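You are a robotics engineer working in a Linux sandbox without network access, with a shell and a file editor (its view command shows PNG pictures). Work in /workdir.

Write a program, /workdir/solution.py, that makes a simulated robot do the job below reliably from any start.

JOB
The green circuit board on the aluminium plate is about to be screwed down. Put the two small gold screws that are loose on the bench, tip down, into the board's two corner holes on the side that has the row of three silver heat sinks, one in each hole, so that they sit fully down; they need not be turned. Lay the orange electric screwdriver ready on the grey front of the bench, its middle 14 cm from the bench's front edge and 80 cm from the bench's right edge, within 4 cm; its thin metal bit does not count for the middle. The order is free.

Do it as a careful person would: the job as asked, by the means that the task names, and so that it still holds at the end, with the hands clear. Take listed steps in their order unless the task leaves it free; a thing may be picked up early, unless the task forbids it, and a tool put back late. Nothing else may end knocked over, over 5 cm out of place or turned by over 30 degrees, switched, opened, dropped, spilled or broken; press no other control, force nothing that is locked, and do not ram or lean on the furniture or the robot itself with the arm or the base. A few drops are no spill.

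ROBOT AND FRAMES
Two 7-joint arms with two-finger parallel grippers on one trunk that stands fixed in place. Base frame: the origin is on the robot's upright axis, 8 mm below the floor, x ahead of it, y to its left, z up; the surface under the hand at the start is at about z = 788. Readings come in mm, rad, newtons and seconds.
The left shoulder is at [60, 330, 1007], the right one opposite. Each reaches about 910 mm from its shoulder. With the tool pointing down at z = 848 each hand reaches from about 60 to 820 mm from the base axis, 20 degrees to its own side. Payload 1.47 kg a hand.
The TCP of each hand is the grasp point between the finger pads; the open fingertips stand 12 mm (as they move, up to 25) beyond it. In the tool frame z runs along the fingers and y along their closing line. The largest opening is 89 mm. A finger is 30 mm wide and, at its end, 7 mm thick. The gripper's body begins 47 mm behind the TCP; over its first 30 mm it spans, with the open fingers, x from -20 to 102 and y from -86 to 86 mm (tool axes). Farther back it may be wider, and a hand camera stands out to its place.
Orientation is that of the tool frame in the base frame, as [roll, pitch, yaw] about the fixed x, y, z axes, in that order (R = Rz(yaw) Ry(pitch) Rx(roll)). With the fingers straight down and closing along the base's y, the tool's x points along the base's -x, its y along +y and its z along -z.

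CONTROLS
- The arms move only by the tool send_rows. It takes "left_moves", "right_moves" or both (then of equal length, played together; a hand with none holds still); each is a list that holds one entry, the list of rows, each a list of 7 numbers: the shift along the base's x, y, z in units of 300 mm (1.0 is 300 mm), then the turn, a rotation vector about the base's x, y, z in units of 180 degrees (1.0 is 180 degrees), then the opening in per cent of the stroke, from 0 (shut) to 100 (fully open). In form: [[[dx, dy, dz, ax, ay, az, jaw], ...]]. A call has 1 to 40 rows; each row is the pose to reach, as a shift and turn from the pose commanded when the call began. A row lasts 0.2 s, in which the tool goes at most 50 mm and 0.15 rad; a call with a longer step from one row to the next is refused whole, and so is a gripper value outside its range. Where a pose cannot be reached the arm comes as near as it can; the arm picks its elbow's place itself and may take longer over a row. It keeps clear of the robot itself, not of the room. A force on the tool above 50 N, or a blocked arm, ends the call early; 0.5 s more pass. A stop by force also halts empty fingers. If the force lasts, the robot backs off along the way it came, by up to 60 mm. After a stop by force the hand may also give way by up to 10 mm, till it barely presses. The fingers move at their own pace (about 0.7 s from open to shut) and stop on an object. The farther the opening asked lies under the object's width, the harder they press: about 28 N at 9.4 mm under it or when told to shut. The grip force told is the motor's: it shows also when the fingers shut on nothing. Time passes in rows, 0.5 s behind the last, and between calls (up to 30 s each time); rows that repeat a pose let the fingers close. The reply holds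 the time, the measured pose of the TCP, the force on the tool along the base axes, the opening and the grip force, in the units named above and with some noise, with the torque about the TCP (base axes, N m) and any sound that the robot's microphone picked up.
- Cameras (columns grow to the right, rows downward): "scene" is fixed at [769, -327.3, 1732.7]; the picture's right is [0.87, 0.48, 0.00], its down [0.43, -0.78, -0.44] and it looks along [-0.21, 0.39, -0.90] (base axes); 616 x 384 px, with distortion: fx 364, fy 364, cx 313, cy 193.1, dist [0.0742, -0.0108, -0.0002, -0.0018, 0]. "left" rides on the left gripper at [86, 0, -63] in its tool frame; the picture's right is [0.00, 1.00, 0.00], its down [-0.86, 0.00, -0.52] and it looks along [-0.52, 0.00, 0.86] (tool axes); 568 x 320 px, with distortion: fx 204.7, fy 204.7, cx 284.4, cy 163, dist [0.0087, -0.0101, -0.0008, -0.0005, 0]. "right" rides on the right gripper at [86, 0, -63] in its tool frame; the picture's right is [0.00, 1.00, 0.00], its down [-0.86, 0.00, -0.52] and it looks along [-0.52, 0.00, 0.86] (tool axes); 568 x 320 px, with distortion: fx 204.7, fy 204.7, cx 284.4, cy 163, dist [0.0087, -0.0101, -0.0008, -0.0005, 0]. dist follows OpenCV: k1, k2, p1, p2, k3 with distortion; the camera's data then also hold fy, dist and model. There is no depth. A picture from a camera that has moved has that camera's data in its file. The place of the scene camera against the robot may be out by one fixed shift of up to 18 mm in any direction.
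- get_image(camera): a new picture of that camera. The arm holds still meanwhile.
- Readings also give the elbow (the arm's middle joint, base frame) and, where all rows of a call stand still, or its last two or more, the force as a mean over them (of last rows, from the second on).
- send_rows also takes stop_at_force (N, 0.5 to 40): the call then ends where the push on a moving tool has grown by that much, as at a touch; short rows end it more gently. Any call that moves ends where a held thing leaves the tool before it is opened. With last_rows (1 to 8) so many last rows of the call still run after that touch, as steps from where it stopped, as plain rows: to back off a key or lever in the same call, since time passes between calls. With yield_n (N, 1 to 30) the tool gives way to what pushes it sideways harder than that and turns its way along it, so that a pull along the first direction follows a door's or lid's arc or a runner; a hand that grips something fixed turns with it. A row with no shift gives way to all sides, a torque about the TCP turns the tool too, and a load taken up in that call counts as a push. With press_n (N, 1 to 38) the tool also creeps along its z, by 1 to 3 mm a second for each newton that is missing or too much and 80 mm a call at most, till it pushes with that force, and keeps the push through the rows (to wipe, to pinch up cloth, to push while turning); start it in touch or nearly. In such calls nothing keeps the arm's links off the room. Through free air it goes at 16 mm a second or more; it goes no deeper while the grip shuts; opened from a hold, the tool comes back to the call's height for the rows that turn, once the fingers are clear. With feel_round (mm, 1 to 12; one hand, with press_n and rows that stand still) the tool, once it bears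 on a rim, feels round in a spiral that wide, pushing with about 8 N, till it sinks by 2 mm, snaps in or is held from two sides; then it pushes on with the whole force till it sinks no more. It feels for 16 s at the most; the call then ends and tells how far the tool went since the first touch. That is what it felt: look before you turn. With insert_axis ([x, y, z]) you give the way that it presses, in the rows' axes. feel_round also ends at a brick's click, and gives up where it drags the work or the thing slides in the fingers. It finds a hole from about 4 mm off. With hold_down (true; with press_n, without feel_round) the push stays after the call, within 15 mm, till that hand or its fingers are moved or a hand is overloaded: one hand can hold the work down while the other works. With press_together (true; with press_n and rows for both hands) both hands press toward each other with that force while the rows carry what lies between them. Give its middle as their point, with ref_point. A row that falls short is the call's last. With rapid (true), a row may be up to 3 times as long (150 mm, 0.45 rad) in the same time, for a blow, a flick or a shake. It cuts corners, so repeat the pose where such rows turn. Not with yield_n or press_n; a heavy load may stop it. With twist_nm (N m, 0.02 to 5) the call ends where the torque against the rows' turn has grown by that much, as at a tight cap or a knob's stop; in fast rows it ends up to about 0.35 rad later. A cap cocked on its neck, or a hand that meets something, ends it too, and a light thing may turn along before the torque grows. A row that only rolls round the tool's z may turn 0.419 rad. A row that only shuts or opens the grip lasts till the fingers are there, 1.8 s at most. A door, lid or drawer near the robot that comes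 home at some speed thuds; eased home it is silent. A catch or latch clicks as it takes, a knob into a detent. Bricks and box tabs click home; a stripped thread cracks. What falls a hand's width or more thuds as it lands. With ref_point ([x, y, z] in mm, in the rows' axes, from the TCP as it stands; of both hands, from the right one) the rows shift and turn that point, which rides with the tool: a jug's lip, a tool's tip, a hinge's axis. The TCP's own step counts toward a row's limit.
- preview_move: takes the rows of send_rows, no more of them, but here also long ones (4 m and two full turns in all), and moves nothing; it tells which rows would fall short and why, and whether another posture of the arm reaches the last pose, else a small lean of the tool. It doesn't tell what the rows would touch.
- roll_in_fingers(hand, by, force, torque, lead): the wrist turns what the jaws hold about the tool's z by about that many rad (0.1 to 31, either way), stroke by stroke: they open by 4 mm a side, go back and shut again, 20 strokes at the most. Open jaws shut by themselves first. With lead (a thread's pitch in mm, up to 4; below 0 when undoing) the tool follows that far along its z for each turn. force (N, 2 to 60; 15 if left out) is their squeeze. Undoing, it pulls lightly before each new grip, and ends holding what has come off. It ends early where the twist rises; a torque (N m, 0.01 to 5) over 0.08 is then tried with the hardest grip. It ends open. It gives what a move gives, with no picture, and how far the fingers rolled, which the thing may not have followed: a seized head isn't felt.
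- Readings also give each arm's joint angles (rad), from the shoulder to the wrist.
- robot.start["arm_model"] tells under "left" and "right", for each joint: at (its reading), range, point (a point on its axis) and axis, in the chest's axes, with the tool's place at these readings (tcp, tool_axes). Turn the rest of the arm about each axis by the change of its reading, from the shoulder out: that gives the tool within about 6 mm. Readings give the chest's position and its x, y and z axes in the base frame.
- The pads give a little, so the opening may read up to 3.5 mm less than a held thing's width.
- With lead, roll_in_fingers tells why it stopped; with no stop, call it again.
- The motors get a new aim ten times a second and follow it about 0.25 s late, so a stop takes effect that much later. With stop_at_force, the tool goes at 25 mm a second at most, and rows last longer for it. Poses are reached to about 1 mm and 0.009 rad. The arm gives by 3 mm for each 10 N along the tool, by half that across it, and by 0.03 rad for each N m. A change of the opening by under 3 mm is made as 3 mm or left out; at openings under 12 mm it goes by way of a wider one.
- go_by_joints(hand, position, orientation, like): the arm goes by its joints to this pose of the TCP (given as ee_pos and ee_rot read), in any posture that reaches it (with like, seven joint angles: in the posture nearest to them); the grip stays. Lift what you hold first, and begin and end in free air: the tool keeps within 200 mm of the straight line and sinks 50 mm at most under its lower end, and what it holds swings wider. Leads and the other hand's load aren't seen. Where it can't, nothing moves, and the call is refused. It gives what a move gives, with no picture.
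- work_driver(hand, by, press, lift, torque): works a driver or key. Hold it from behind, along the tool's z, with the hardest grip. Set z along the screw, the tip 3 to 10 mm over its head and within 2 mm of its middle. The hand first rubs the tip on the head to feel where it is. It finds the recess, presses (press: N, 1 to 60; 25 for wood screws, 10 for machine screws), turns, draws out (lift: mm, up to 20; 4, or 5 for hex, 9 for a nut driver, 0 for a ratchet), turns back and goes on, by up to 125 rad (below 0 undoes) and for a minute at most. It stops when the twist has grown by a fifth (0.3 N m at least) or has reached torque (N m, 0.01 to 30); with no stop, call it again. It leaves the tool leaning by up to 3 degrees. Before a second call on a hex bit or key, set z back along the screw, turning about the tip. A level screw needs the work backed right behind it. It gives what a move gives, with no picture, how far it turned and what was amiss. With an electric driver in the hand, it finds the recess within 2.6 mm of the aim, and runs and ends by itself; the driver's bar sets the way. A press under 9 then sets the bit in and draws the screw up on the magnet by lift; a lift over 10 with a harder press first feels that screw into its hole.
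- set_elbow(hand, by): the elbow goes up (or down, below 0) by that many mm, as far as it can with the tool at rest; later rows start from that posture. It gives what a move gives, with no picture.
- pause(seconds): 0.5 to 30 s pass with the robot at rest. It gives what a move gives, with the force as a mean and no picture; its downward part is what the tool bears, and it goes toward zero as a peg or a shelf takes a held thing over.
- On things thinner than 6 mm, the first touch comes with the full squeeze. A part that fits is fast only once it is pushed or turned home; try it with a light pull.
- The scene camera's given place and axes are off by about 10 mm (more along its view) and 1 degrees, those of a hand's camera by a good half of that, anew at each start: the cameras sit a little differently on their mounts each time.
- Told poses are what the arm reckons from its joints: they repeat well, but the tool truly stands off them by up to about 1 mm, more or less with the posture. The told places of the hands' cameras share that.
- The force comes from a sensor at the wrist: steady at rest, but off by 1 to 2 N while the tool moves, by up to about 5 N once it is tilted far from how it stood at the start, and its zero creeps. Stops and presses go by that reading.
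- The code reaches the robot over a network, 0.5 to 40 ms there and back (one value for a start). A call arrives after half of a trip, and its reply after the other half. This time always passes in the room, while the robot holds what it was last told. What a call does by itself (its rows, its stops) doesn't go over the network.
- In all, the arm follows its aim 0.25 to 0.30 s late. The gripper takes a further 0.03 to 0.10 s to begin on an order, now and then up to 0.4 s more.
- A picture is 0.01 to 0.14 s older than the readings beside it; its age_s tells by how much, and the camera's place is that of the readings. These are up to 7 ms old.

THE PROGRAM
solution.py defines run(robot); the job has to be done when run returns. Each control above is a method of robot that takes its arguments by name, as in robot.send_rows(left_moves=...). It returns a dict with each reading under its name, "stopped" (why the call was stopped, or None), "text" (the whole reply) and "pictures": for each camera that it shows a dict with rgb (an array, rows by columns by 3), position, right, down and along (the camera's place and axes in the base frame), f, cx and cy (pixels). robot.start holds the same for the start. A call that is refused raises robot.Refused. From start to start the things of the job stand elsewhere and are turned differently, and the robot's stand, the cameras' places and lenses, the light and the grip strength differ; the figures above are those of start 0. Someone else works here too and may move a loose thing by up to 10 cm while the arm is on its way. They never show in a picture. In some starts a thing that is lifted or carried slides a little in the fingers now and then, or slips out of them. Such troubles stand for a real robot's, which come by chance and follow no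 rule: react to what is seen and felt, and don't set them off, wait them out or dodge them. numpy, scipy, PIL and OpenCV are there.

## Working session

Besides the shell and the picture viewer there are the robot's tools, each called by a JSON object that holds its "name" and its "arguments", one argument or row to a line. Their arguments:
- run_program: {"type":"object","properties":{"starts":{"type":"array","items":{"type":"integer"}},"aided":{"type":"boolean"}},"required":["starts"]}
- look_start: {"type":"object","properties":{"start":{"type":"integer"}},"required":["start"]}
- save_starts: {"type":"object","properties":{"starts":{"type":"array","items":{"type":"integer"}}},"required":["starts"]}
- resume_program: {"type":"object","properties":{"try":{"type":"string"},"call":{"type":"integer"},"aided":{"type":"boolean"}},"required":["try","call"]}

Start 0 reads:
time: 0.0
left_ee_pos: [408.1, 218.7, 1078.8]
left_ee_rot: [-3.14, 0.0, -3.138]
left_force: [0.0, 0.0, 0.0]
left_torque: [0.0, 0.0, 0.0]
left_width: 88.9
left_grasp_force: 0.0
left_joint angles: [1.581, -0.744, -0.867, 2.061, -0.541, 1.609, -2.295]
left_elbow: [102.0, 503.0, 1246.2]
right_ee_pos: [446.4, -121.5, 1040.7]
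right_ee_rot: [3.142, 0.0, 3.141]
right_force: [0.0, 0.0, 0.0]
right_torque: [0.0, 0.0, 0.0]
right_width: 88.9
right_grasp_force: 0.0
right_joint angles: [0.784, -0.141, -0.269, 1.977, -0.038, 1.3, -2.615]
right_elbow: [76.0, -334.0, 1303.9]
chest position: [0.1, 0.1, 1007.1]
chest axes: [[1.0, -0.0002, 0.0], [0.0002, 1.0, 0.0], [0.0, 0.0, 1.0]]
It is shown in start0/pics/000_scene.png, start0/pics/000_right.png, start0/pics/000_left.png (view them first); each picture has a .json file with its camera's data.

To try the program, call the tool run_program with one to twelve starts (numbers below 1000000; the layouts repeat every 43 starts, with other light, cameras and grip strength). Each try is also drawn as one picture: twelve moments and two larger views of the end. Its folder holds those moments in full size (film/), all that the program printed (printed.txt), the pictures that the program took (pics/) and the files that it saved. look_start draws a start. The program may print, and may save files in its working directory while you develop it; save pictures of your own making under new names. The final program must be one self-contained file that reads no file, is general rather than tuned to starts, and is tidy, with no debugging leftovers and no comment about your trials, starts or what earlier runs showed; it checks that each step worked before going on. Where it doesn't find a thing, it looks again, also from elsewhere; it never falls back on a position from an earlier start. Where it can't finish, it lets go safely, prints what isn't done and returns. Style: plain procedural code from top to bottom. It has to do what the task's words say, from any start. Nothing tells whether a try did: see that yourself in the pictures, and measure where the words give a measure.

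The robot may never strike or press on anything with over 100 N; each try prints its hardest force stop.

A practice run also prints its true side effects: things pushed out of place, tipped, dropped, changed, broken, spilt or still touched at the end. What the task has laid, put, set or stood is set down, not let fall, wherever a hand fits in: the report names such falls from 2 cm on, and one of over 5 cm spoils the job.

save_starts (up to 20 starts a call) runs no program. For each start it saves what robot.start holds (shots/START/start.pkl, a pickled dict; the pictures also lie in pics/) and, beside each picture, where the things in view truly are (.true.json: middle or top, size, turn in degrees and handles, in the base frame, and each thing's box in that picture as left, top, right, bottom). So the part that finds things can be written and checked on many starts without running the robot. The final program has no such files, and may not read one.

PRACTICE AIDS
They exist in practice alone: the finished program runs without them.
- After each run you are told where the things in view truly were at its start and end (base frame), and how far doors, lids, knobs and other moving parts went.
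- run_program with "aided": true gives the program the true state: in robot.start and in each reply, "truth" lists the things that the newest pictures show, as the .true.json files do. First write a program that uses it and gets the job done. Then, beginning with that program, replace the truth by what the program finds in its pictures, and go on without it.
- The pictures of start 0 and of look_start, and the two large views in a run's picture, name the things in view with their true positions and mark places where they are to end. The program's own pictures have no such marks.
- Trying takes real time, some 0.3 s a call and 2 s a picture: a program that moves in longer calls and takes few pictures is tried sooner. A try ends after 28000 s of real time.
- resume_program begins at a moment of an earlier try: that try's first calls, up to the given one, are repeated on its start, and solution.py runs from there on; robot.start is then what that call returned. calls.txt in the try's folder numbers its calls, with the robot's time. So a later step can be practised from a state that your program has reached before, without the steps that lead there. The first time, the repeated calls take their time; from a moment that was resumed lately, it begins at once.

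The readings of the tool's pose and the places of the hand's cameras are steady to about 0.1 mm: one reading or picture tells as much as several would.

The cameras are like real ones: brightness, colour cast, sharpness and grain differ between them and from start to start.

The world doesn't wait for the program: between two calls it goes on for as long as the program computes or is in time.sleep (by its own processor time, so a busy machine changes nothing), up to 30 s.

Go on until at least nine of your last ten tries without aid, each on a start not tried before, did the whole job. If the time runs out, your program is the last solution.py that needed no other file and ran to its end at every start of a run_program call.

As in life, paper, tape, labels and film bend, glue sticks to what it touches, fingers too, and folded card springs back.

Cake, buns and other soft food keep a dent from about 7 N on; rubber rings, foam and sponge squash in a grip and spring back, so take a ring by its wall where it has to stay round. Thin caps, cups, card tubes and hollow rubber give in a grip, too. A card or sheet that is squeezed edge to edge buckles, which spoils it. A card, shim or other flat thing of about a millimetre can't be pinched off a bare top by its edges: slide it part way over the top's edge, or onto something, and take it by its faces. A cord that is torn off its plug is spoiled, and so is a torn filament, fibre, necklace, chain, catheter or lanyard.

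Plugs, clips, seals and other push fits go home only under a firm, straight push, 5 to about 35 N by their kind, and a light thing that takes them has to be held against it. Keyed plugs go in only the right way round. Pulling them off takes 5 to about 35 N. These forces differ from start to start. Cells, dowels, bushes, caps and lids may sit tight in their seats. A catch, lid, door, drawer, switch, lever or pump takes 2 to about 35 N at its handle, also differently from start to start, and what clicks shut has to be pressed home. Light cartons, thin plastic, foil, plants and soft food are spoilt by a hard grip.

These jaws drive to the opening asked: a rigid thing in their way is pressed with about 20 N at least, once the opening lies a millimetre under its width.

```bash
cd /workdir; ls -laR . | head -50; cat start0/pics/*.json; nproc; free -g; python3 -V
```

```text
.:
total 16
drwxr-xr-x  4 agent agent 4096 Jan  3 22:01 .
drwxr-xr-x 22 root  root  4096 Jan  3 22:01 ..
drwxr-xr-x  2 agent agent 4096 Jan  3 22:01 pics
drwxr-xr-x  3 agent agent 4096 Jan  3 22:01 start0

./pics:
total 8
drwxr-xr-x 2 agent agent 4096 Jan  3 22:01 .
drwxr-xr-x 4 agent agent 4096 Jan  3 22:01 ..

./start0:
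total 12
drwxr-xr-x 3 agent agent 4096 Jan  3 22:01 .
drwxr-xr-x 4 agent agent 4096 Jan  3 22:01 ..
drwxr-xr-x 2 agent agent 4096 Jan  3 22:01 pics

./start0/pics:
total 900
drwxr-xr-x 2 agent agent   4096 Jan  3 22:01 .
drwxr-xr-x 3 agent agent   4096 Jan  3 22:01 ..
-rw-r--r-- 1 agent agent    269 Jan  1  1970 000_left.json
-rw-r--r-- 1 agent agent 236251 Jan  1  1970 000_left.png
-rw-r--r-- 1 agent agent    272 Jan  1  1970 000_right.json
-rw-r--r-- 1 agent agent 230862 Jan  1  1970 000_right.png
-rw-r--r-- 1 agent agent    276 Jan  1  1970 000_scene.json
-rw-r--r-- 1 agent agent 427369 Jan  1  1970 000_scene.png
{"position": [320.5, 218.8, 1140.5], "right": [-0.0047, 1.0, 0.0], "down": [0.8566, 0.004, 0.5159], "along": [0.5159, 0.0024, -0.8566], "f": 204.7, "cx": 284.4, "cy": 163.0, "fy": 204.7, "dist": [0.0087, -0.0101, -0.0008, -0.0005, 0], "model": "radial", "age_s": 0.044}{"position": [360.0, -122.2, 1103.5], "right": [-0.001, 1.0, 0.001], "down": [0.8561, 0.0003, 0.5167], "along": [0.5167, 0.0014, -0.8561], "f": 204.7, "cx": 284.4, "cy": 163.0, "fy": 204.7, "dist": [0.0087, -0.0101, -0.0008, -0.0005, 0], "model": "radial", "age_s": 0.042}{"position": [769.0, -327.3, 1732.7], "right": [0.8749, 0.4844, 0.0], "down": [0.4344, -0.7847, -0.4422], "along": [-0.2142, 0.3868, -0.8969], "f": 364.0, "cx": 313.0, "cy": 193.1, "fy": 364.0, "dist": [0.0742, -0.0108, -0.0002, -0.0018, 0], "model": "radial", "age_s": 0.027}2
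               total        used        free      shared  buff/cache   available
Mem:               3           0           3           0           0           3
Swap:              0           0           0
Python 3.13.15
```

View /workdir/start0/pics/000_scene.png

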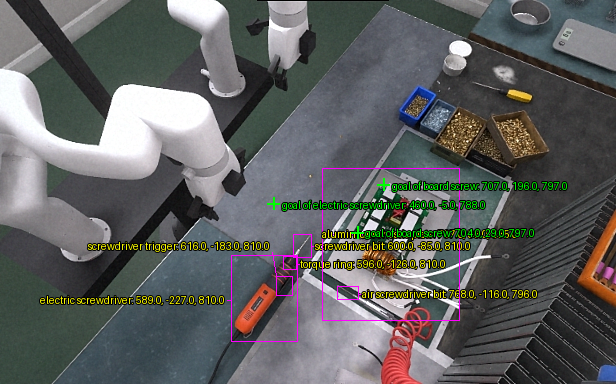

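View /workdir/start0/pics/000_right.png

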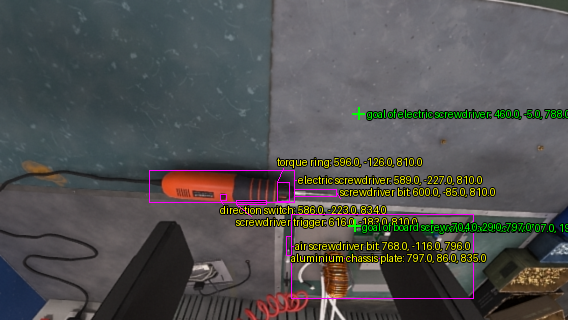

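View /workdir/start0/pics/000_left.png

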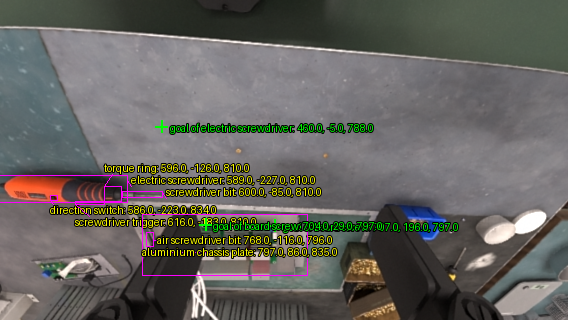

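{"name": "save_starts", "arguments": {
  "starts": [0,1,2,3,4,5,6,7,8,9,10,11,12,13,14,15,16,17,18,19]
}}

```text
shots/0: start.pkl, pics/000_scene.true.json, pics/000_right.true.json, pics/000_left.true.json
shots/1: start.pkl, pics/000_scene.true.json, pics/000_right.true.json, pics/000_left.true.json
shots/2: start.pkl, pics/000_scene.true.json, pics/000_right.true.json, pics/000_left.true.json
shots/3: start.pkl, pics/000_scene.true.json, pics/000_right.true.json, pics/000_left.true.json
shots/4: start.pkl, pics/000_scene.true.json, pics/000_right.true.json, pics/000_left.true.json
shots/5: start.pkl, pics/000_scene.true.json, pics/000_right.true.json, pics/000_left.true.json
shots/6: start.pkl, pics/000_scene.true.json, pics/000_right.true.json, pics/000_left.true.json
shots/7: start.pkl, pics/000_scene.true.json, pics/000_right.true.json, pics/000_left.true.json
shots/8: start.pkl, pics/000_scene.true.json, pics/000_right.true.json, pics/000_left.true.json
shots/9: start.pkl, pics/000_scene.true.json, pics/000_right.true.json, pics/000_left.true.json
shots/10: start.pkl, pics/000_scene.true.json, pics/000_right.true.json, pics/000_left.true.json
shots/11: start.pkl, pics/000_scene.true.json, pics/000_right.true.json, pics/000_left.true.json
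shots/12: start.pkl, pics/000_scene.true.json, pics/000_right.true.json, pics/000_left.true.json
shots/13: start.pkl, pics/000_scene.true.json, pics/000_right.true.json, pics/000_left.true.json
shots/14: start.pkl, pics/000_scene.true.json, pics/000_right.true.json, pics/000_left.true.json
shots/15: start.pkl, pics/000_scene.true.json, pics/000_right.true.json, pics/000_left.true.json
shots/16: start.pkl, pics/000_scene.true.json, pics/000_right.true.json, pics/000_left.true.json
shots/17: start.pkl, pics/000_scene.true.json, pics/000_right.true.json, pics/000_left.true.json
shots/18: start.pkl, pics/000_scene.true.json, pics/000_right.true.json, pics/000_left.true.json
shots/19: start.pkl, pics/000_scene.true.json, pics/000_right.true.json, pics/000_left.true.json
```

```bash
cd /workdir; ls -R shots/0; for f in shots/0/pics/*.true.json; do echo $f; cat $f; echo; done
```

```text
shots/0:
pics
start.pkl

shots/0/pics:
000_left.json
000_left.png
000_left.true.json
000_right.json
000_right.png
000_right.true.json
000_scene.json
000_scene.png
000_scene.true.json
shots/0/pics/000_left.true.json
{"time_s": 0.0, "things": [{"name": "near left screw hole", "top": [707.0, 196.0, 797.0], "size": [5.0, 5.0], "yaw": -94.0}, {"name": "near right screw hole", "top": [704.0, 29.0, 797.0], "size": [5.0, 5.0], "yaw": -94.0}, {"name": "electric screwdriver", "centre": [589.0, -227.0, 810.0], "size": [240.0, 50.0, 44.0], "yaw": -95.0, "tilt": 0, "foot_top_z": [788.0, 832.0], "box": [-1, 175, 127, 202]}, {"name": "grey bench front", "top": [480.0, 275.0, 788.0], "size": [800.0, 240.0], "yaw": -94.0}, {"name": "direction switch", "centre": [586.0, -223.0, 834.0], "handles": [[586.0, -223.0, 836.0]], "moves": "slides", "axis": [-0.1, -1.0, 0.0], "now": 0.0, "shut_open": [0.0, 9.0], "box":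 [50, 195, 57, 200]}, {"name": "torque ring", "centre": [596.0, -126.0, 810.0], "handles": [[596.0, -126.0, 810.0]], "moves": "turns", "axis": [-0.1, -1.0, 0.0], "pivot": [596.0, -126.0, 810.0], "now": -0.0, "shut_open": [-60.0, 60.0], "box": [104, 186, 121, 201]}, {"name": "screwdriver bit", "centre": [600.0, -85.0, 810.0], "moves": "turns", "axis": [0.1, 1.0, 0.0], "pivot": [599.0, -92.0, 810.0], "now": -0.0, "shut_open": [0.0, 360.0], "box": [122, 191, 162, 197]}, {"name": "screwdriver trigger", "centre": [616.0, -183.0, 810.0], "handles": [[619.0, -166.0, 810.0]], "moves": "turns", "axis": [0.0, 0.0, 1.0], "pivot": [612.0, -208.0, 810.0], "now": -0.0, "shut_open": [0.0, 6.0], "box": [75, 201, 104, 204]}, {"name": "air screwdriver bit", "centre": [768.0, -116.0, 796.0], "moves": "turns", "axis": [-1.0, 0.03, 0.0], "pivot": [779.0, -116.0, 796.0], "now": 0.0, "shut_open": [0.0, 360.0], "box": [146, 232, 153, 246]}, {"name": "aluminium chassis plate", "centre": [797.0, 86.0, 835.0], "size": [381.0, 236.0, 95.0], "yaw": -91.0, "tilt": 0, "foot_top_z": [788.0, 883.0], "box": [142, 214, 307, 275]}]}
shots/0/pics/000_right.true.json
{"time_s": 0.0, "things": [{"name": "near left screw hole", "top": [707.0, 196.0, 797.0], "size": [5.0, 5.0], "yaw": -94.0}, {"name": "near right screw hole", "top": [704.0, 29.0, 797.0], "size": [5.0, 5.0], "yaw": -94.0}, {"name": "electric screwdriver", "centre": [589.0, -227.0, 810.0], "size": [240.0, 50.0, 44.0], "yaw": -95.0, "tilt": 0, "foot_top_z": [788.0, 832.0], "box": [149, 170, 294, 202]}, {"name": "grey bench front", "top": [480.0, 275.0, 788.0], "size": [800.0, 240.0], "yaw": -94.0}, {"name": "direction switch", "centre": [586.0, -223.0, 834.0], "handles": [[586.0, -223.0, 836.0]], "moves": "slides", "axis": [-0.1, -1.0, 0.0], "now":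 0.0, "shut_open": [0.0, 9.0], "box": [220, 194, 226, 200]}, {"name": "torque ring", "centre": [596.0, -126.0, 810.0], "handles": [[596.0, -126.0, 810.0]], "moves": "turns", "axis": [-0.1, -1.0, 0.0], "pivot": [596.0, -126.0, 810.0], "now": -0.0, "shut_open": [-60.0, 60.0], "box": [277, 182, 289, 201]}, {"name": "screwdriver bit", "centre": [600.0, -85.0, 810.0], "moves": "turns", "axis": [0.1, 1.0, 0.0], "pivot": [599.0, -92.0, 810.0], "now": -0.0, "shut_open": [0.0, 360.0], "box": [294, 189, 336, 196]}, {"name": "screwdriver trigger", "centre": [616.0, -183.0, 810.0], "handles": [[619.0, -166.0, 810.0]], "moves": "turns", "axis": [0.0, 0.0, 1.0], "pivot": [612.0, -208.0, 810.0], "now": -0.0, "shut_open": [0.0, 6.0], "box": [236, 200, 266, 204]}, {"name": "air screwdriver bit", "centre": [768.0, -116.0, 796.0], "moves": "turns", "axis": [-1.0, 0.03, 0.0], "pivot": [779.0, -116.0, 796.0], "now": 0.0, "shut_open": [0.0, 360.0], "box": [286, 236, 291, 255]}, {"name": "aluminium chassis plate", "centre": [797.0, 86.0, 835.0], "size": [381.0, 236.0, 95.0], "yaw": -91.0, "tilt": 0, "foot_top_z": [788.0, 883.0], "box": [291, 214, 473, 298]}]}
shots/0/pics/000_scene.true.json
{"time_s": 0.0, "things": [{"name": "near left screw hole", "top": [707.0, 196.0, 797.0], "size": [5.0, 5.0], "yaw": -94.0}, {"name": "near right screw hole", "top": [704.0, 29.0, 797.0], "size": [5.0, 5.0], "yaw": -94.0}, {"name": "electric screwdriver", "centre": [589.0, -227.0, 810.0], "size": [240.0, 50.0, 44.0], "yaw": -95.0, "tilt": 0, "foot_top_z": [788.0, 832.0], "box": [231, 255, 297, 341]}, {"name": "grey bench front", "top": [480.0, 275.0, 788.0], "size": [800.0, 240.0], "yaw": -94.0}, {"name": "direction switch", "centre": [586.0, -223.0, 834.0], "handles": [[586.0, -223.0, 836.0]], "moves": "slides",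 "axis": [-0.1, -1.0, 0.0], "now": 0.0, "shut_open": [0.0, 9.0]}, {"name": "torque ring", "centre": [596.0, -126.0, 810.0], "handles": [[596.0, -126.0, 810.0]], "moves": "turns", "axis": [-0.1, -1.0, 0.0], "pivot": [596.0, -126.0, 810.0], "now": -0.0, "shut_open": [-60.0, 60.0], "box": [283, 256, 296, 269]}, {"name": "screwdriver bit", "centre": [600.0, -85.0, 810.0], "moves": "turns", "axis": [0.1, 1.0, 0.0], "pivot": [599.0, -92.0, 810.0], "now": -0.0, "shut_open": [0.0, 360.0], "box": [293, 234, 311, 257]}, {"name": "screwdriver trigger", "centre": [616.0, -183.0, 810.0], "handles": [[619.0, -166.0, 810.0]], "moves": "turns", "axis": [0.0, 0.0, 1.0], "pivot": [612.0, -208.0, 810.0], "now": -0.0, "shut_open": [0.0, 6.0], "box": [276, 276, 292, 295]}, {"name": "air screwdriver bit", "centre": [768.0, -116.0, 796.0], "moves": "turns", "axis": [-1.0, 0.03, 0.0], "pivot": [779.0, -116.0, 796.0], "now": 0.0, "shut_open": [0.0, 360.0], "box": [337, 286, 358, 299]}, {"name": "aluminium chassis plate", "centre": [797.0, 86.0, 835.0], "size": [381.0, 236.0, 95.0], "yaw": -91.0, "tilt": 0, "foot_top_z": [788.0, 883.0], "box": [322, 168, 459, 320]}]}
```

```bash
cd /workdir; mkdir -p tmp; cat > tmp/a.py <<'E'
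import pickle,json,numpy as np,cv2
from PIL import Image
s=pickle.load(open('shots/0/start.pkl','rb'))
for k,v in s.items():
    if k!='pictures': print(k,v)
for k,v in s['pictures'].items(): print(k,{a:(b if a!='rgb' else b.shape) for a,b in v.items()})
for i in range(20):
    th={}
    for c in ['scene','left','right']:
        for t in json.load(open(f'shots/{i}/pics/000_{c}.true.json'))['things']:
            th[t['name']+str(t.get('centre'))]=t
    s=pickle.load(open(f'shots/{i}/start.pkl','rb'))
    print(i, s['left_ee_pos'], s['right_ee_pos'], s['pictures']['scene']['position'])
    for t in th.values():
        if t['name'] in('torque ring','direction switch','screwdriver trigger','air screwdriver bit'):continue
        print('   ',t['name'],t.get('centre',t.get('top')),t.get('yaw'),t.get('size') if i==0 or 'board screw' in t['name'] else '', t.get('tilt',''))
Image.open('shots/0/pics/000_scene.png').resize((1848,1152),Image.LANCZOS).save('tmp/s.png')
E
python3 tmp/a.py
```

```text
stopped None
text time: 0.0
left_ee_pos: [408.1, 218.7, 1078.8]
left_ee_rot: [-3.14, 0.0, -3.138]
left_force: [0.0, 0.0, 0.0]
left_torque: [0.0, 0.0, 0.0]
left_width: 88.9
left_grasp_force: 0.0
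left_joint angles: [1.581, -0.744, -0.867, 2.061, -0.541, 1.609, -2.295]
left_elbow: [102.0, 503.0, 1246.2]
right_ee_pos: [446.4, -121.5, 1040.7]
right_ee_rot: [3.142, 0.0, 3.141]
right_force: [0.0, 0.0, 0.0]
right_torque: [0.0, 0.0, 0.0]
right_width: 88.9
right_grasp_force: 0.0
right_joint angles: [0.784, -0.141, -0.269, 1.977, -0.038, 1.3, -2.615]
right_elbow: [76.0, -334.0, 1303.9]
chest position: [0.1, 0.1, 1007.1]
chest axes: [[1.0, -0.0002, 0.0], [0.0002, 1.0, 0.0], [0.0, 0.0, 1.0]]
time 0.0
left_ee_pos [408.1, 218.7, 1078.8]
left_ee_rot [-3.14, 0.0, -3.138]
left_force [0.0, 0.0, 0.0]
left_torque [0.0, 0.0, 0.0]
left_width 88.9
left_grasp_force 0.0
left_joint angles [1.581, -0.744, -0.867, 2.061, -0.541, 1.609, -2.295]
left_elbow [102.0, 503.0, 1246.2]
right_ee_pos [446.4, -121.5, 1040.7]
right_ee_rot [3.142, 0.0, 3.141]
right_force [0.0, 0.0, 0.0]
right_torque [0.0, 0.0, 0.0]
right_width 88.9
right_grasp_force 0.0
right_joint angles [0.784, -0.141, -0.269, 1.977, -0.038, 1.3, -2.615]
right_elbow [76.0, -334.0, 1303.9]
chest position [0.1, 0.1, 1007.1]
chest axes [[1.0, -0.0002, 0.0], [0.0002, 1.0, 0.0], [0.0, 0.0, 1.0]]
arm_model {'left': {'at': [1.58127, -0.74264, -0.86691, 2.06106, -0.54123, 1.60954, -2.29493], 'range': [[-3.05433, 3.05433], [-2.02458, 2.05949], [-3.05433, 3.05433], [-0.05236, 3.15905], [-3.05433, 3.05433], [-1.65806, 3.10669], [-3.05433, 3.05433]], 'point': [[60.0, 330.0, 0.0], [60.0, 330.0, 0.0], [62.1, 528.1, 215.8], [101.8, 502.7, 238.8], [357.6, 275.7, 318.6], [357.6, 275.7, 318.6], [408.2, 218.9, 221.6]], 'axis': [[0.0, 0.0, -1.0], [0.9999, -0.0104, 0.0], [-0.007, -0.6762, -0.7367], [0.653, 0.5548, -0.5155], [-0.6648, 0.746, -0.0392], [0.7466, 0.6653, -0.0009], [0.0004, 0.001, 1.0]], 'slides': [False, False, False, False, False, False, False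], 'tcp': [408.1, 218.7, 71.8], 'tool_axes': [[-1.0, -0.0037, 0.0004], [-0.0037, 1.0, -0.001], [-0.0004, -0.001, -1.0]]}, 'right': {'at': [0.78383, -0.14085, -0.26965, 1.97676, -0.03875, 1.30044, -2.61433], 'range': [[-3.05433, 3.05433], [-2.02458, 2.05949], [-3.05433, 3.05433], [-0.05236, 3.15905], [-3.05433, 3.05433], [-1.65806, 3.10669], [-3.05433, 3.05433]], 'point': [[60.0, -330.0, 0.0], [60.0, -330.0, 0.0], [30.9, -359.0, 290.1], [76.2, -333.6, 297.2], [380.9, -159.7, 280.5], [380.9, -159.7, 280.5], [446.6, -121.5, 183.5]], 'axis': [[0.0, 0.0, 1.0], [-0.706, 0.7082, 0.0], [-0.0995, -0.0991, 0.9901], [-0.4937, 0.8688, 0.0374], [0.833, 0.4848, -0.2667], [-0.503, 0.8643, 0.0001], [0.0003, 0.0003, -1.0]], 'slides': [False, False, False, False, False, False, False], 'tcp': [446.6, -121.4, 33.7], 'tool_axes': [[-1.0, 0.0002, -0.0003], [0.0002, 1.0, 0.0003], [0.0003, 0.0003, -1.0]]}}
scene {'position': array([ 769. , -327.3, 1732.7]), 'right': array([0.8749, 0.4844, 0.    ]), 'down': array([ 0.4344, -0.7847, -0.4422]), 'along': array([-0.2142,  0.3868, -0.8969]), 'f': 364.0, 'cx': 313.0, 'cy': 193.1, 'fy': 364.0, 'dist': array([ 0.0742, -0.0108, -0.0002, -0.0018,  0.    ]), 'model': 'radial', 'age_s': 0.027, 'rgb': (384, 616, 3)}
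right {'position': array([ 360. , -122.2, 1103.5]), 'right': array([-0.001,  1.   ,  0.001]), 'down': array([8.561e-01, 3.000e-04, 5.167e-01]), 'along': array([ 0.5167,  0.0014, -0.8561]), 'f': 204.7, 'cx': 284.4, 'cy': 163.0, 'fy': 204.7, 'dist': array([ 0.0087, -0.0101, -0.0008, -0.0005,  0.    ]), 'model': 'radial', 'age_s': 0.042, 'rgb': (320, 568, 3)}
left {'position': array([ 320.5,  218.8, 1140.5]), 'right': array([-0.0047,  1.    ,  0.    ]), 'down': array([0.8566, 0.004 , 0.5159]), 'along': array([ 0.5159,  0.0024, -0.8566]), 'f': 204.7, 'cx': 284.4, 'cy': 163.0, 'fy': 204.7, 'dist': array([ 0.0087, -0.0101, -0.0008, -0.0005,  0.    ]), 'model': 'radial', 'age_s': 0.044, 'rgb': (320, 568, 3)}
0 [408.1, 218.7, 1078.8] [446.4, -121.5, 1040.7] [ 769.  -327.3 1732.7]
    near left screw hole [707.0, 196.0, 797.0] -94.0 [5.0, 5.0] 
    near right screw hole [704.0, 29.0, 797.0] -94.0 [5.0, 5.0] 
    electric screwdriver [589.0, -227.0, 810.0] -95.0 [240.0, 50.0, 44.0] 0
    grey bench front [480.0, 275.0, 788.0] -94.0 [800.0, 240.0] 
    screwdriver bit [600.0, -85.0, 810.0] None None 
    aluminium chassis plate [797.0, 86.0, 835.0] -91.0 [381.0, 236.0, 95.0] 0
1 [386.8, 59.8, 1092.7] [449.5, -322.7, 1029.5] [ 713.6  739.2 1462.3]
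    board screw [462.0, 110.0, 787.0] -97.0 [7.0, 7.0, 13.0] 0
    near left screw hole [643.0, -4.0, 798.0] -97.0  
    board screw [443.0, -59.0, 787.0] -97.0 [7.0, 7.0, 13.0] 0
    near right screw hole [632.0, -171.0, 798.0] -97.0  
    electric screwdriver [503.0, -321.0, 810.0] -87.0  0
    grey bench front [419.0, 84.0, 788.0] -97.0  
    screwdriver bit [492.0, -179.0, 810.0] None  
    aluminium chassis plate [727.0, -118.0, 836.0] -94.0  0
    thermistor wire [774.0, -206.0, 844.0] None  
    coiled air hose [824.0, -438.0, 1048.0] None  
    sensor lead [768.0, -287.0, 804.0] None  
    sensor lead [769.0, -283.0, 804.0] None  
2 [385.7, 69.4, 1065.2] [397.8, -235.4, 1075.0] [ 747.2  656.8 1547. ]
    near left screw hole [593.0, 47.0, 795.0] -93.0  
    near right screw hole [592.0, -120.0, 795.0] -93.0  
    electric screwdriver [482.0, -292.0, 807.0] -94.0  0
    grey bench front [365.0, 123.0, 785.0] -93.0  
    screwdriver bit [489.0, -150.0, 807.0] None  
    power board [665.0, -37.0, 825.0] -90.0  0
    aluminium chassis plate [684.0, -62.0, 833.0] -90.0  0
    thermistor wire [736.0, -147.0, 841.0] None  
    coiled air hose [799.0, -376.0, 1045.0] None  
    bright blue parts bin [565.0, 356.0, 808.0] -95.0  0
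    sensor lead [735.0, -228.0, 801.0] None  
    sensor lead [735.0, -225.0, 801.0] None  
3 [458.3, 465.7, 1028.5] [462.0, -23.9, 1085.7] [ 773.2  949.2 1605.5]
    board screw [458.0, 389.0, 787.0] -85.0 [7.0, 7.0, 13.0] 0
    near left screw hole [658.0, 315.0, 797.0] -85.0  
    board screw [474.0, 220.0, 787.0] -85.0 [7.0, 7.0, 13.0] 0
    near right screw hole [682.0, 150.0, 797.0] -85.0  
    electric screwdriver [657.0, -109.0, 810.0] -136.0  0
    grey bench front [421.0, 356.0, 788.0] -85.0  
    bright blue parts bin [583.0, 616.0, 811.0] -87.0  0
    dark blue parts bin [658.0, 617.0, 808.0] -86.0  0
    dark green screw box [742.0, 600.0, 814.0] -86.0  0
    screwdriver bit [756.0, -8.0, 810.0] None  
    terminal screw [580.0, 771.0, 791.0] 116.0  78
    power board [742.0, 243.0, 827.0] -82.0  0
4 [431.4, 166.9, 1075.0] [535.1, -299.4, 1011.0] [ 897.4  424.6 1733.4]
    near left screw hole [683.0, 65.0, 788.0] -94.0  
    board screw [486.0, 0.0, 777.0] -94.0 [7.0, 7.0, 13.0] 0
    near right screw hole [681.0, -102.0, 788.0] -94.0  
    electric screwdriver [608.0, -370.0, 801.0] -98.0  0
    grey bench front [455.0, 142.0, 779.0] -94.0  
    screwdriver bit [624.0, -229.0, 801.0] None  
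    coiled air hose [887.0, -359.0, 1038.0] None  
    small panel lug [815.0, -342.0, 781.0] -174.0  1
    sensor lead [823.0, -210.0, 794.0] None  
    sensor lead [824.0, -206.0, 794.0] None  
    aluminium chassis plate [773.0, -44.0, 826.0] -91.0  0
    thermistor wire [824.0, -129.0, 834.0] None  
5 [436.2, 154.5, 1005.4] [427.8, -176.0, 1036.9] [ 893.2  805.8 1486.7]
    near left screw hole [639.0, 126.0, 781.0] -94.0  
    near right screw hole [636.0, -41.0, 781.0] -94.0  
    electric screwdriver [577.0, -267.0, 794.0] -153.0  0
    grey bench front [412.0, 204.0, 772.0] -94.0  
    power board [710.0, 41.0, 811.0] -91.0  0
    screwdriver bit [702.0, -200.0, 794.0] None  
    bright blue parts bin [614.0, 435.0, 795.0] -96.0  0
    aluminium chassis plate [728.0, 16.0, 819.0] -91.0  0
    thermistor wire [779.0, -69.0, 827.0] None  
    dark blue parts bin [688.0, 424.0, 792.0] -96.0  0
    coiled air hose [840.0, -299.0, 1031.0] None  
    sensor lead [778.0, -150.0, 787.0] None  
6 [414.1, 206.7, 1019.5] [364.3, -142.5, 1088.1] [ 789.9 -335.3 1604.2]
    board screw [368.0, 248.0, 783.0] -86.0 [7.0, 7.0, 13.0] 0
    near left screw hole [566.0, 170.0, 793.0] -86.0  
    board screw [381.0, 79.0, 783.0] -86.0 [7.0, 7.0, 13.0] 0
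    near right screw hole [587.0, 5.0, 793.0] -86.0  
    electric screwdriver [532.0, -190.0, 806.0] -168.0  0
    grey bench front [330.0, 215.0, 784.0] -86.0  
    power board [649.0, 97.0, 823.0] -83.0  0
    bright blue parts bin [497.0, 473.0, 807.0] -88.0  0
    dark blue parts bin [573.0, 472.0, 804.0] -87.0  0
    aluminium chassis plate [670.0, 75.0, 831.0] -83.0  0
    dark green screw box [656.0, 454.0, 810.0] -87.0  0
    screwdriver bit [671.0, -158.0, 806.0] None  
    thermistor wire [733.0, -3.0, 840.0] None  
7 [283.8, 661.3, 1055.8] [455.6, -81.1, 1045.2] [ 833.3  982.9 1860.6]
    board screw [410.0, 320.0, 779.0] -89.0 [7.0, 7.0, 13.0] 0
    near left screw hole [604.0, 231.0, 790.0] -89.0  
    board screw [413.0, 150.0, 779.0] -89.0 [7.0, 7.0, 13.0] 0
    near right screw hole [616.0, 65.0, 790.0] -89.0  
    electric screwdriver [488.0, -92.0, 802.0] -105.0  0
    grey bench front [371.0, 289.0, 780.0] -89.0  
    screwdriver bit [521.0, 46.0, 802.0] None  
    aluminium chassis plate [703.0, 130.0, 828.0] -86.0  0
    thermistor wire [761.0, 49.0, 836.0] None  
    bright blue parts bin [551.0, 537.0, 803.0] -91.0  0
    power board [682.0, 153.0, 820.0] -86.0  0
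    coiled air hose [842.0, -175.0, 1040.0] None  
8 [361.6, 152.0, 1105.2] [392.3, -245.2, 1069.9] [ 872.4 -368.2 1731.8]
    near left screw hole [621.0, 102.0, 796.0] -89.0  
    near right screw hole [634.0, -65.0, 796.0] -89.0  
    electric screwdriver [578.0, -342.0, 809.0] -118.0  0
    grey bench front [388.0, 159.0, 787.0] -89.0  
    screwdriver bit [641.0, -214.0, 809.0] None  
    bright blue parts bin [568.0, 407.0, 810.0] -91.0  0
9 [402.3, 228.5, 1065.4] [423.7, -185.8, 1003.8] [ 340.4  856.  1594.5]
    near left screw hole [713.0, 174.0, 786.0] -87.0  
    near right screw hole [730.0, 8.0, 786.0] -87.0  
    electric screwdriver [653.0, -230.0, 798.0] -168.0  0
    grey bench front [477.0, 224.0, 776.0] -87.0  
    screwdriver bit [792.0, -199.0, 798.0] None  
    bright blue parts bin [650.0, 478.0, 799.0] -89.0  0
10 [431.3, 168.8, 1012.2] [438.3, -148.8, 998.6] [ 768.1  781.4 1626.4]
    board screw [502.0, 256.0, 772.0] -88.0 [7.0, 7.0, 13.0] 0
    near left screw hole [697.0, 170.0, 783.0] -88.0  
    near right screw hole [712.0, 4.0, 783.0] -88.0  
    electric screwdriver [707.0, -267.0, 796.0] -85.0  0
    grey bench front [463.0, 224.0, 774.0] -88.0  
    screwdriver bit [692.0, -125.0, 796.0] None  
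    power board [777.0, 93.0, 813.0] -85.0  0
    bright blue parts bin [640.0, 475.0, 797.0] -90.0  0
    aluminium chassis plate [798.0, 71.0, 821.0] -85.0  0
11 [476.5, 115.9, 1034.5] [469.4, -302.5, 1012.9] [ 881.9  537.2 1745.7]
    near left screw hole [724.0, 84.0, 788.0] -91.0  
    near right screw hole [729.0, -83.0, 788.0] -91.0  
    electric screwdriver [699.0, -343.0, 800.0] -57.0  0
    grey bench front [493.0, 151.0, 778.0] -91.0  
    screwdriver bit [618.0, -226.0, 800.0] None  
    power board [799.0, 3.0, 818.0] -88.0  0
    bright blue parts bin [683.0, 392.0, 801.0] -93.0  0
12 [413.8, 208.0, 1030.1] [424.7, -184.6, 1033.6] [ 816.1 -558.1 1607. ]
    near left screw hole [698.0, 113.0, 793.0] -93.0  
    near right screw hole [697.0, -54.0, 793.0] -93.0  
    electric screwdriver [594.0, -306.0, 805.0] -135.0  0
    grey bench front [469.0, 187.0, 783.0] -93.0  
    screwdriver bit [693.0, -203.0, 805.0] None  
    bright blue parts bin [667.0, 421.0, 806.0] -95.0  0
    aluminium chassis plate [789.0, 5.0, 831.0] -90.0  0
13 [455.5, 203.4, 1008.4] [458.5, -193.3, 1047.3] [ 970.5  353.2 1743.2]
    board screw [466.0, 224.0, 773.0] -85.0 [7.0, 7.0, 13.0] 0
    near left screw hole [665.0, 149.0, 784.0] -85.0  
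    near right screw hole [689.0, -16.0, 784.0] -85.0  
    electric screwdriver [648.0, -283.0, 796.0] -114.0  0
    grey bench front [429.0, 191.0, 774.0] -85.0  
    screwdriver bit [703.0, -152.0, 796.0] None  
    bright blue parts bin [592.0, 451.0, 797.0] -87.0  0
    power board [749.0, 76.0, 814.0] -82.0  0
    dark blue parts bin [667.0, 451.0, 794.0] -86.0  0
    dark green screw box [751.0, 433.0, 800.0] -87.0  0
    aluminium chassis plate [771.0, 55.0, 822.0] -82.0  0
14 [418.4, 330.6, 1067.3] [451.2, -100.8, 1041.9] [ 813.   737.5 1654. ]
    board screw [458.0, 354.0, 788.0] -86.0 [7.0, 7.0, 13.0] 0
    near left screw hole [656.0, 274.0, 799.0] -86.0  
    near right screw hole [675.0, 108.0, 799.0] -86.0  
    electric screwdriver [558.0, -65.0, 811.0] -112.0  0
    grey bench front [420.0, 322.0, 789.0] -86.0  
    screwdriver bit [609.0, 68.0, 811.0] None  
    bright blue parts bin [590.0, 577.0, 812.0] -88.0  0
    power board [738.0, 200.0, 829.0] -83.0  0
    dark blue parts bin [665.0, 576.0, 809.0] -88.0  0
    aluminium chassis plate [759.0, 178.0, 837.0] -83.0  0
15 [429.5, 171.4, 1028.7] [433.1, -163.4, 1030.9] [ 832.6  752.9 1593.7]
    near left screw hole [719.0, 99.0, 792.0] -97.0  
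    near right screw hole [707.0, -67.0, 792.0] -97.0  
    electric screwdriver [578.0, -277.0, 805.0] -168.0  0
    grey bench front [496.0, 189.0, 783.0] -97.0  
    screwdriver bit [717.0, -244.0, 805.0] None  
    bright blue parts bin [709.0, 409.0, 806.0] -99.0  0
    aluminium chassis plate [802.0, -15.0, 830.0] -94.0  0
    power board [785.0, 11.0, 822.0] -94.0  0
16 [363.2, 145.0, 1099.7] [453.3, -199.5, 1084.3] [ 915.5 -314.5 1712.5]
    near left screw hole [680.0, 151.0, 787.0] -85.0  
    near right screw hole [703.0, -14.0, 787.0] -85.0  
    electric screwdriver [647.0, -297.0, 800.0] -156.0  0
    grey bench front [443.0, 193.0, 778.0] -85.0  
    screwdriver bit [775.0, -237.0, 800.0] None  
17 [439.4, 145.4, 1028.7] [365.0, -141.6, 1106.9] [ 752.2  628.9 1732.8]
    near left screw hole [660.0, 120.0, 791.0] -92.0  
    near right screw hole [663.0, -47.0, 791.0] -92.0  
    electric screwdriver [608.0, -303.0, 803.0] -132.0  0
    grey bench front [430.0, 190.0, 781.0] -92.0  
    power board [734.0, 38.0, 821.0] -89.0  0
    bright blue parts bin [624.0, 428.0, 804.0] -94.0  0
    aluminium chassis plate [753.0, 14.0, 829.0] -89.0  0
    dark blue parts bin [699.0, 419.0, 801.0] -93.0  0
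18 [447.9, 290.2, 1032.4] [459.4, -57.8, 1034.5] [ 952.5  402.6 1699.7]
    board screw [454.0, 327.0, 781.0] -90.0 [7.0, 7.0, 13.0] 0
    near left screw hole [645.0, 234.0, 792.0] -90.0  
    board screw [453.0, 157.0, 781.0] -90.0 [7.0, 7.0, 13.0] 0
    near right screw hole [653.0, 67.0, 792.0] -90.0  
    electric screwdriver [543.0, -140.0, 805.0] -85.0  0
    grey bench front [414.0, 298.0, 783.0] -90.0  
    screwdriver bit [528.0, 2.0, 805.0] None  
    bright blue parts bin [601.0, 541.0, 806.0] -92.0  0
    power board [722.0, 154.0, 822.0] -87.0  0
    aluminium chassis plate [741.0, 130.0, 830.0] -87.0  0
    thermistor wire [798.0, 48.0, 838.0] None  
    dark blue parts bin [676.0, 535.0, 803.0] -92.0  0
19 [455.0, 82.6, 1047.6] [394.4, -242.6, 1114.0] [  15.2  824.7 1421.3]
    board screw [418.0, 153.0, 788.0] -93.0 [7.0, 7.0, 13.0] 0
    near left screw hole [605.0, 52.0, 798.0] -93.0  
    board screw [410.0, -17.0, 788.0] -93.0 [7.0, 7.0, 13.0] 0
    near right screw hole [607.0, -115.0, 798.0] -93.0  
    electric screwdriver [520.0, -382.0, 811.0] -122.0  0
    grey bench front [376.0, 125.0, 789.0] -93.0  
    power board [678.0, -31.0, 828.0] -90.0  0
    screwdriver bit [593.0, -260.0, 811.0] None  
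    bright blue parts bin [573.0, 361.0, 812.0] -95.0  0
    aluminium chassis plate [697.0, -55.0, 836.0] -90.0  0
    dark blue parts bin [647.0, 351.0, 809.0] -94.0  0
    thermistor wire [750.0, -140.0, 845.0] None  
```

View /workdir/tmp/s.png

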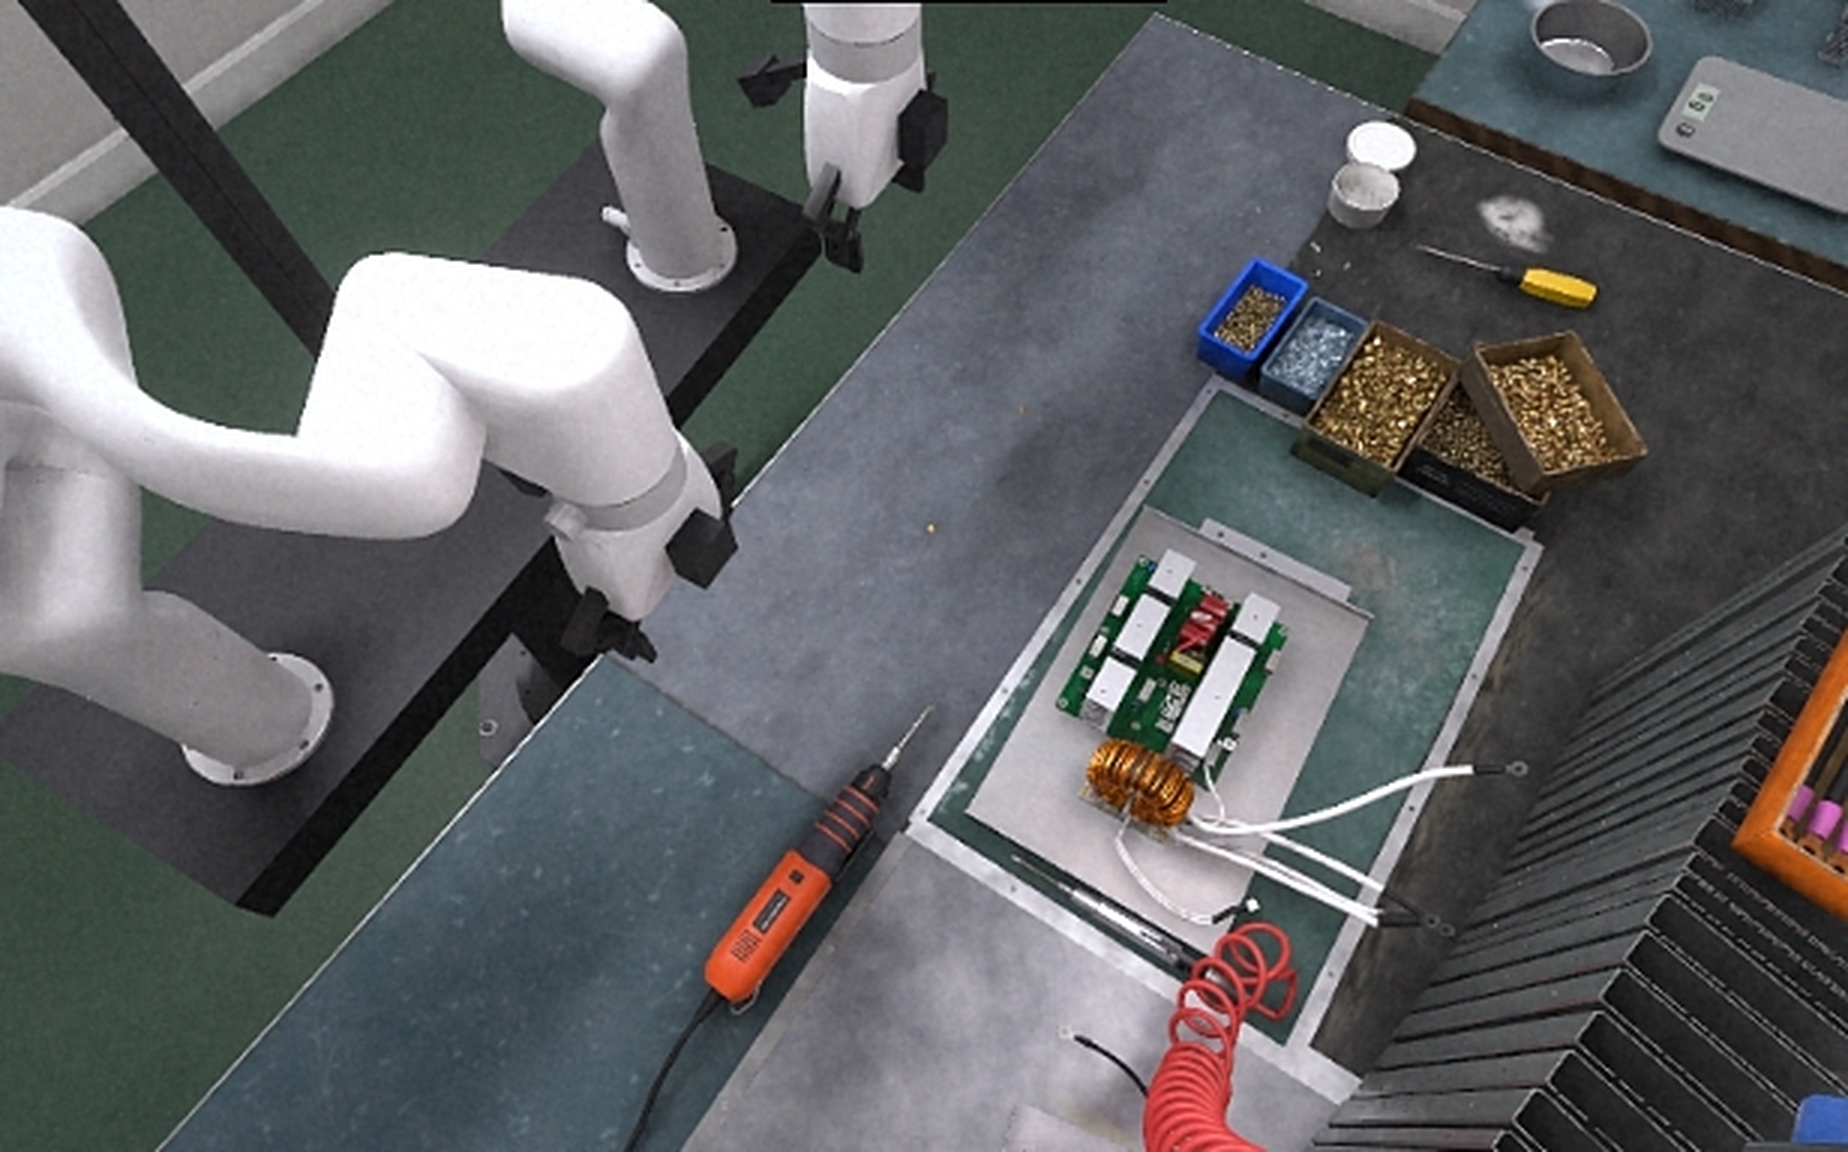

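```bash
cd /workdir; cat > tmp/a.py <<'E'
import pickle,json,numpy as np,cv2
from PIL import Image
seen=set()
for i in range(20):
    for c in ['scene','left','right']:
        for t in json.load(open(f'shots/{i}/pics/000_{c}.true.json'))['things']:
            if t['name'] not in seen or (t['name']=='board screw' and i<4): print(i,c,t); seen.add(t['name'])
ims=[np.array(Image.open(f'shots/{i}/pics/000_scene.png').convert('RGB')) for i in range(1,13)]
Image.fromarray(np.vstack([np.hstack(ims[i*3:i*3+3]) for i in range(4)])).save('tmp/s.png')
E
python3 tmp/a.py
```

```text
0 scene {'name': 'near left screw hole', 'top': [707.0, 196.0, 797.0], 'size': [5.0, 5.0], 'yaw': -94.0}
0 scene {'name': 'near right screw hole', 'top': [704.0, 29.0, 797.0], 'size': [5.0, 5.0], 'yaw': -94.0}
0 scene {'name': 'electric screwdriver', 'centre': [589.0, -227.0, 810.0], 'size': [240.0, 50.0, 44.0], 'yaw': -95.0, 'tilt': 0, 'foot_top_z': [788.0, 832.0], 'box': [231, 255, 297, 341]}
0 scene {'name': 'grey bench front', 'top': [480.0, 275.0, 788.0], 'size': [800.0, 240.0], 'yaw': -94.0}
0 scene {'name': 'direction switch', 'centre': [586.0, -223.0, 834.0], 'handles': [[586.0, -223.0, 836.0]], 'moves': 'slides', 'axis': [-0.1, -1.0, 0.0], 'now': 0.0, 'shut_open': [0.0, 9.0]}
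0 scene {'name': 'torque ring', 'centre': [596.0, -126.0, 810.0], 'handles': [[596.0, -126.0, 810.0]], 'moves': 'turns', 'axis': [-0.1, -1.0, 0.0], 'pivot': [596.0, -126.0, 810.0], 'now': -0.0, 'shut_open': [-60.0, 60.0], 'box': [283, 256, 296, 269]}
0 scene {'name': 'screwdriver bit', 'centre': [600.0, -85.0, 810.0], 'moves': 'turns', 'axis': [0.1, 1.0, 0.0], 'pivot': [599.0, -92.0, 810.0], 'now': -0.0, 'shut_open': [0.0, 360.0], 'box': [293, 234, 311, 257]}
0 scene {'name': 'screwdriver trigger', 'centre': [616.0, -183.0, 810.0], 'handles': [[619.0, -166.0, 810.0]], 'moves': 'turns', 'axis': [0.0, 0.0, 1.0], 'pivot': [612.0, -208.0, 810.0], 'now': -0.0, 'shut_open': [0.0, 6.0], 'box': [276, 276, 292, 295]}
0 scene {'name': 'air screwdriver bit', 'centre': [768.0, -116.0, 796.0], 'moves': 'turns', 'axis': [-1.0, 0.03, 0.0], 'pivot': [779.0, -116.0, 796.0], 'now': 0.0, 'shut_open': [0.0, 360.0], 'box': [337, 286, 358, 299]}
0 scene {'name': 'aluminium chassis plate', 'centre': [797.0, 86.0, 835.0], 'size': [381.0, 236.0, 95.0], 'yaw': -91.0, 'tilt': 0, 'foot_top_z': [788.0, 883.0], 'box': [322, 168, 459, 320]}
1 scene {'name': 'board screw', 'centre': [462.0, 110.0, 787.0], 'size': [7.0, 7.0, 13.0], 'yaw': -97.0, 'tilt': 0, 'foot_top_z': [780.0, 793.0]}
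1 scene {'name': 'board screw', 'centre': [443.0, -59.0, 787.0], 'size': [7.0, 7.0, 13.0], 'yaw': -97.0, 'tilt': 0, 'foot_top_z': [780.0, 793.0]}
1 scene {'name': 'thermistor wire', 'centre': [774.0, -206.0, 844.0], 'corners': [[790.0, -226.0, 847.0], [760.0, -165.0, 832.0], [760.0, -165.0, 832.0], [767.0, -229.0, 824.0]], 'top_z': 858.0, 'box': [136, 145, 153, 160]}
1 scene {'name': 'coiled air hose', 'centre': [824.0, -438.0, 1048.0], 'corners': [[886.0, -305.0, 822.0], [852.0, -278.0, 818.0], [796.0, -519.0, 1419.0], [827.0, -523.0, 1405.0]], 'top_z': 1493.0, 'box': [67, -5, 125, 153]}
1 scene {'name': 'sensor lead', 'centre': [768.0, -287.0, 804.0], 'corners': [[818.0, -291.0, 803.0], [722.0, -267.0, 808.0], [722.0, -267.0, 808.0], [818.0, -291.0, 803.0]], 'top_z': 808.0}
1 left {'name': 'board screw', 'centre': [462.0, 110.0, 787.0], 'size': [7.0, 7.0, 13.0], 'yaw': -97.0, 'tilt': 0, 'foot_top_z': [780.0, 793.0]}
1 left {'name': 'board screw', 'centre': [443.0, -59.0, 787.0], 'size': [7.0, 7.0, 13.0], 'yaw': -97.0, 'tilt': 0, 'foot_top_z': [780.0, 793.0]}
1 right {'name': 'board screw', 'centre': [462.0, 110.0, 787.0], 'size': [7.0, 7.0, 13.0], 'yaw': -97.0, 'tilt': 0, 'foot_top_z': [780.0, 793.0], 'box': [562, 117, 568, 122]}
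1 right {'name': 'board screw', 'centre': [443.0, -59.0, 787.0], 'size': [7.0, 7.0, 13.0], 'yaw': -97.0, 'tilt': 0, 'foot_top_z': [780.0, 793.0], 'box': [462, 102, 468, 107]}
2 scene {'name': 'power board', 'centre': [665.0, -37.0, 825.0], 'size': [180.0, 156.0, 61.0], 'yaw': -90.0, 'tilt': 0, 'foot_top_z': [794.0, 855.0], 'box': [103, 177, 205, 277]}
2 scene {'name': 'bright blue parts bin', 'centre': [565.0, 356.0, 808.0], 'size': [118.0, 60.0, 46.0], 'yaw': -95.0, 'tilt': 0, 'foot_top_z': [785.0, 831.0], 'box': [262, 304, 329, 387]}
3 scene {'name': 'board screw', 'centre': [458.0, 389.0, 787.0], 'size': [7.0, 7.0, 13.0], 'yaw': -85.0, 'tilt': 0, 'foot_top_z': [780.0, 793.0]}
3 scene {'name': 'board screw', 'centre': [474.0, 220.0, 787.0], 'size': [7.0, 7.0, 13.0], 'yaw': -85.0, 'tilt': 0, 'foot_top_z': [780.0, 793.0]}
3 scene {'name': 'dark blue parts bin', 'centre': [658.0, 617.0, 808.0], 'size': [115.0, 60.0, 40.0], 'yaw': -86.0, 'tilt': 0, 'foot_top_z': [788.0, 828.0], 'box': [250, 336, 315, 386]}
3 scene {'name': 'dark green screw box', 'centre': [742.0, 600.0, 814.0], 'size': [160.0, 96.0, 52.0], 'yaw': -86.0, 'tilt': 0, 'foot_top_z': [788.0, 840.0], 'box': [181, 331, 266, 387]}
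3 scene {'name': 'terminal screw', 'centre': [580.0, 771.0, 791.0], 'size': [7.0, 7.0, 11.0], 'yaw': 116.0, 'tilt': 78, 'foot_top_z': [785.0, 797.0]}
3 left {'name': 'board screw', 'centre': [458.0, 389.0, 787.0], 'size': [7.0, 7.0, 13.0], 'yaw': -85.0, 'tilt': 0, 'foot_top_z': [780.0, 793.0], 'box': [234, 99, 240, 104]}
3 left {'name': 'board screw', 'centre': [474.0, 220.0, 787.0], 'size': [7.0, 7.0, 13.0], 'yaw': -85.0, 'tilt': 0, 'foot_top_z': [780.0, 793.0], 'box': [120, 109, 126, 115]}
3 right {'name': 'board screw', 'centre': [458.0, 389.0, 787.0], 'size': [7.0, 7.0, 13.0], 'yaw': -85.0, 'tilt': 0, 'foot_top_z': [780.0, 793.0]}
3 right {'name': 'board screw', 'centre': [474.0, 220.0, 787.0], 'size': [7.0, 7.0, 13.0], 'yaw': -85.0, 'tilt': 0, 'foot_top_z': [780.0, 793.0]}
4 scene {'name': 'small panel lug', 'centre': [815.0, -342.0, 781.0], 'size': [27.0, 10.0, 5.0], 'yaw': -174.0, 'tilt': 1, 'foot_top_z': [779.0, 784.0], 'box': [50, 228, 63, 239]}
```

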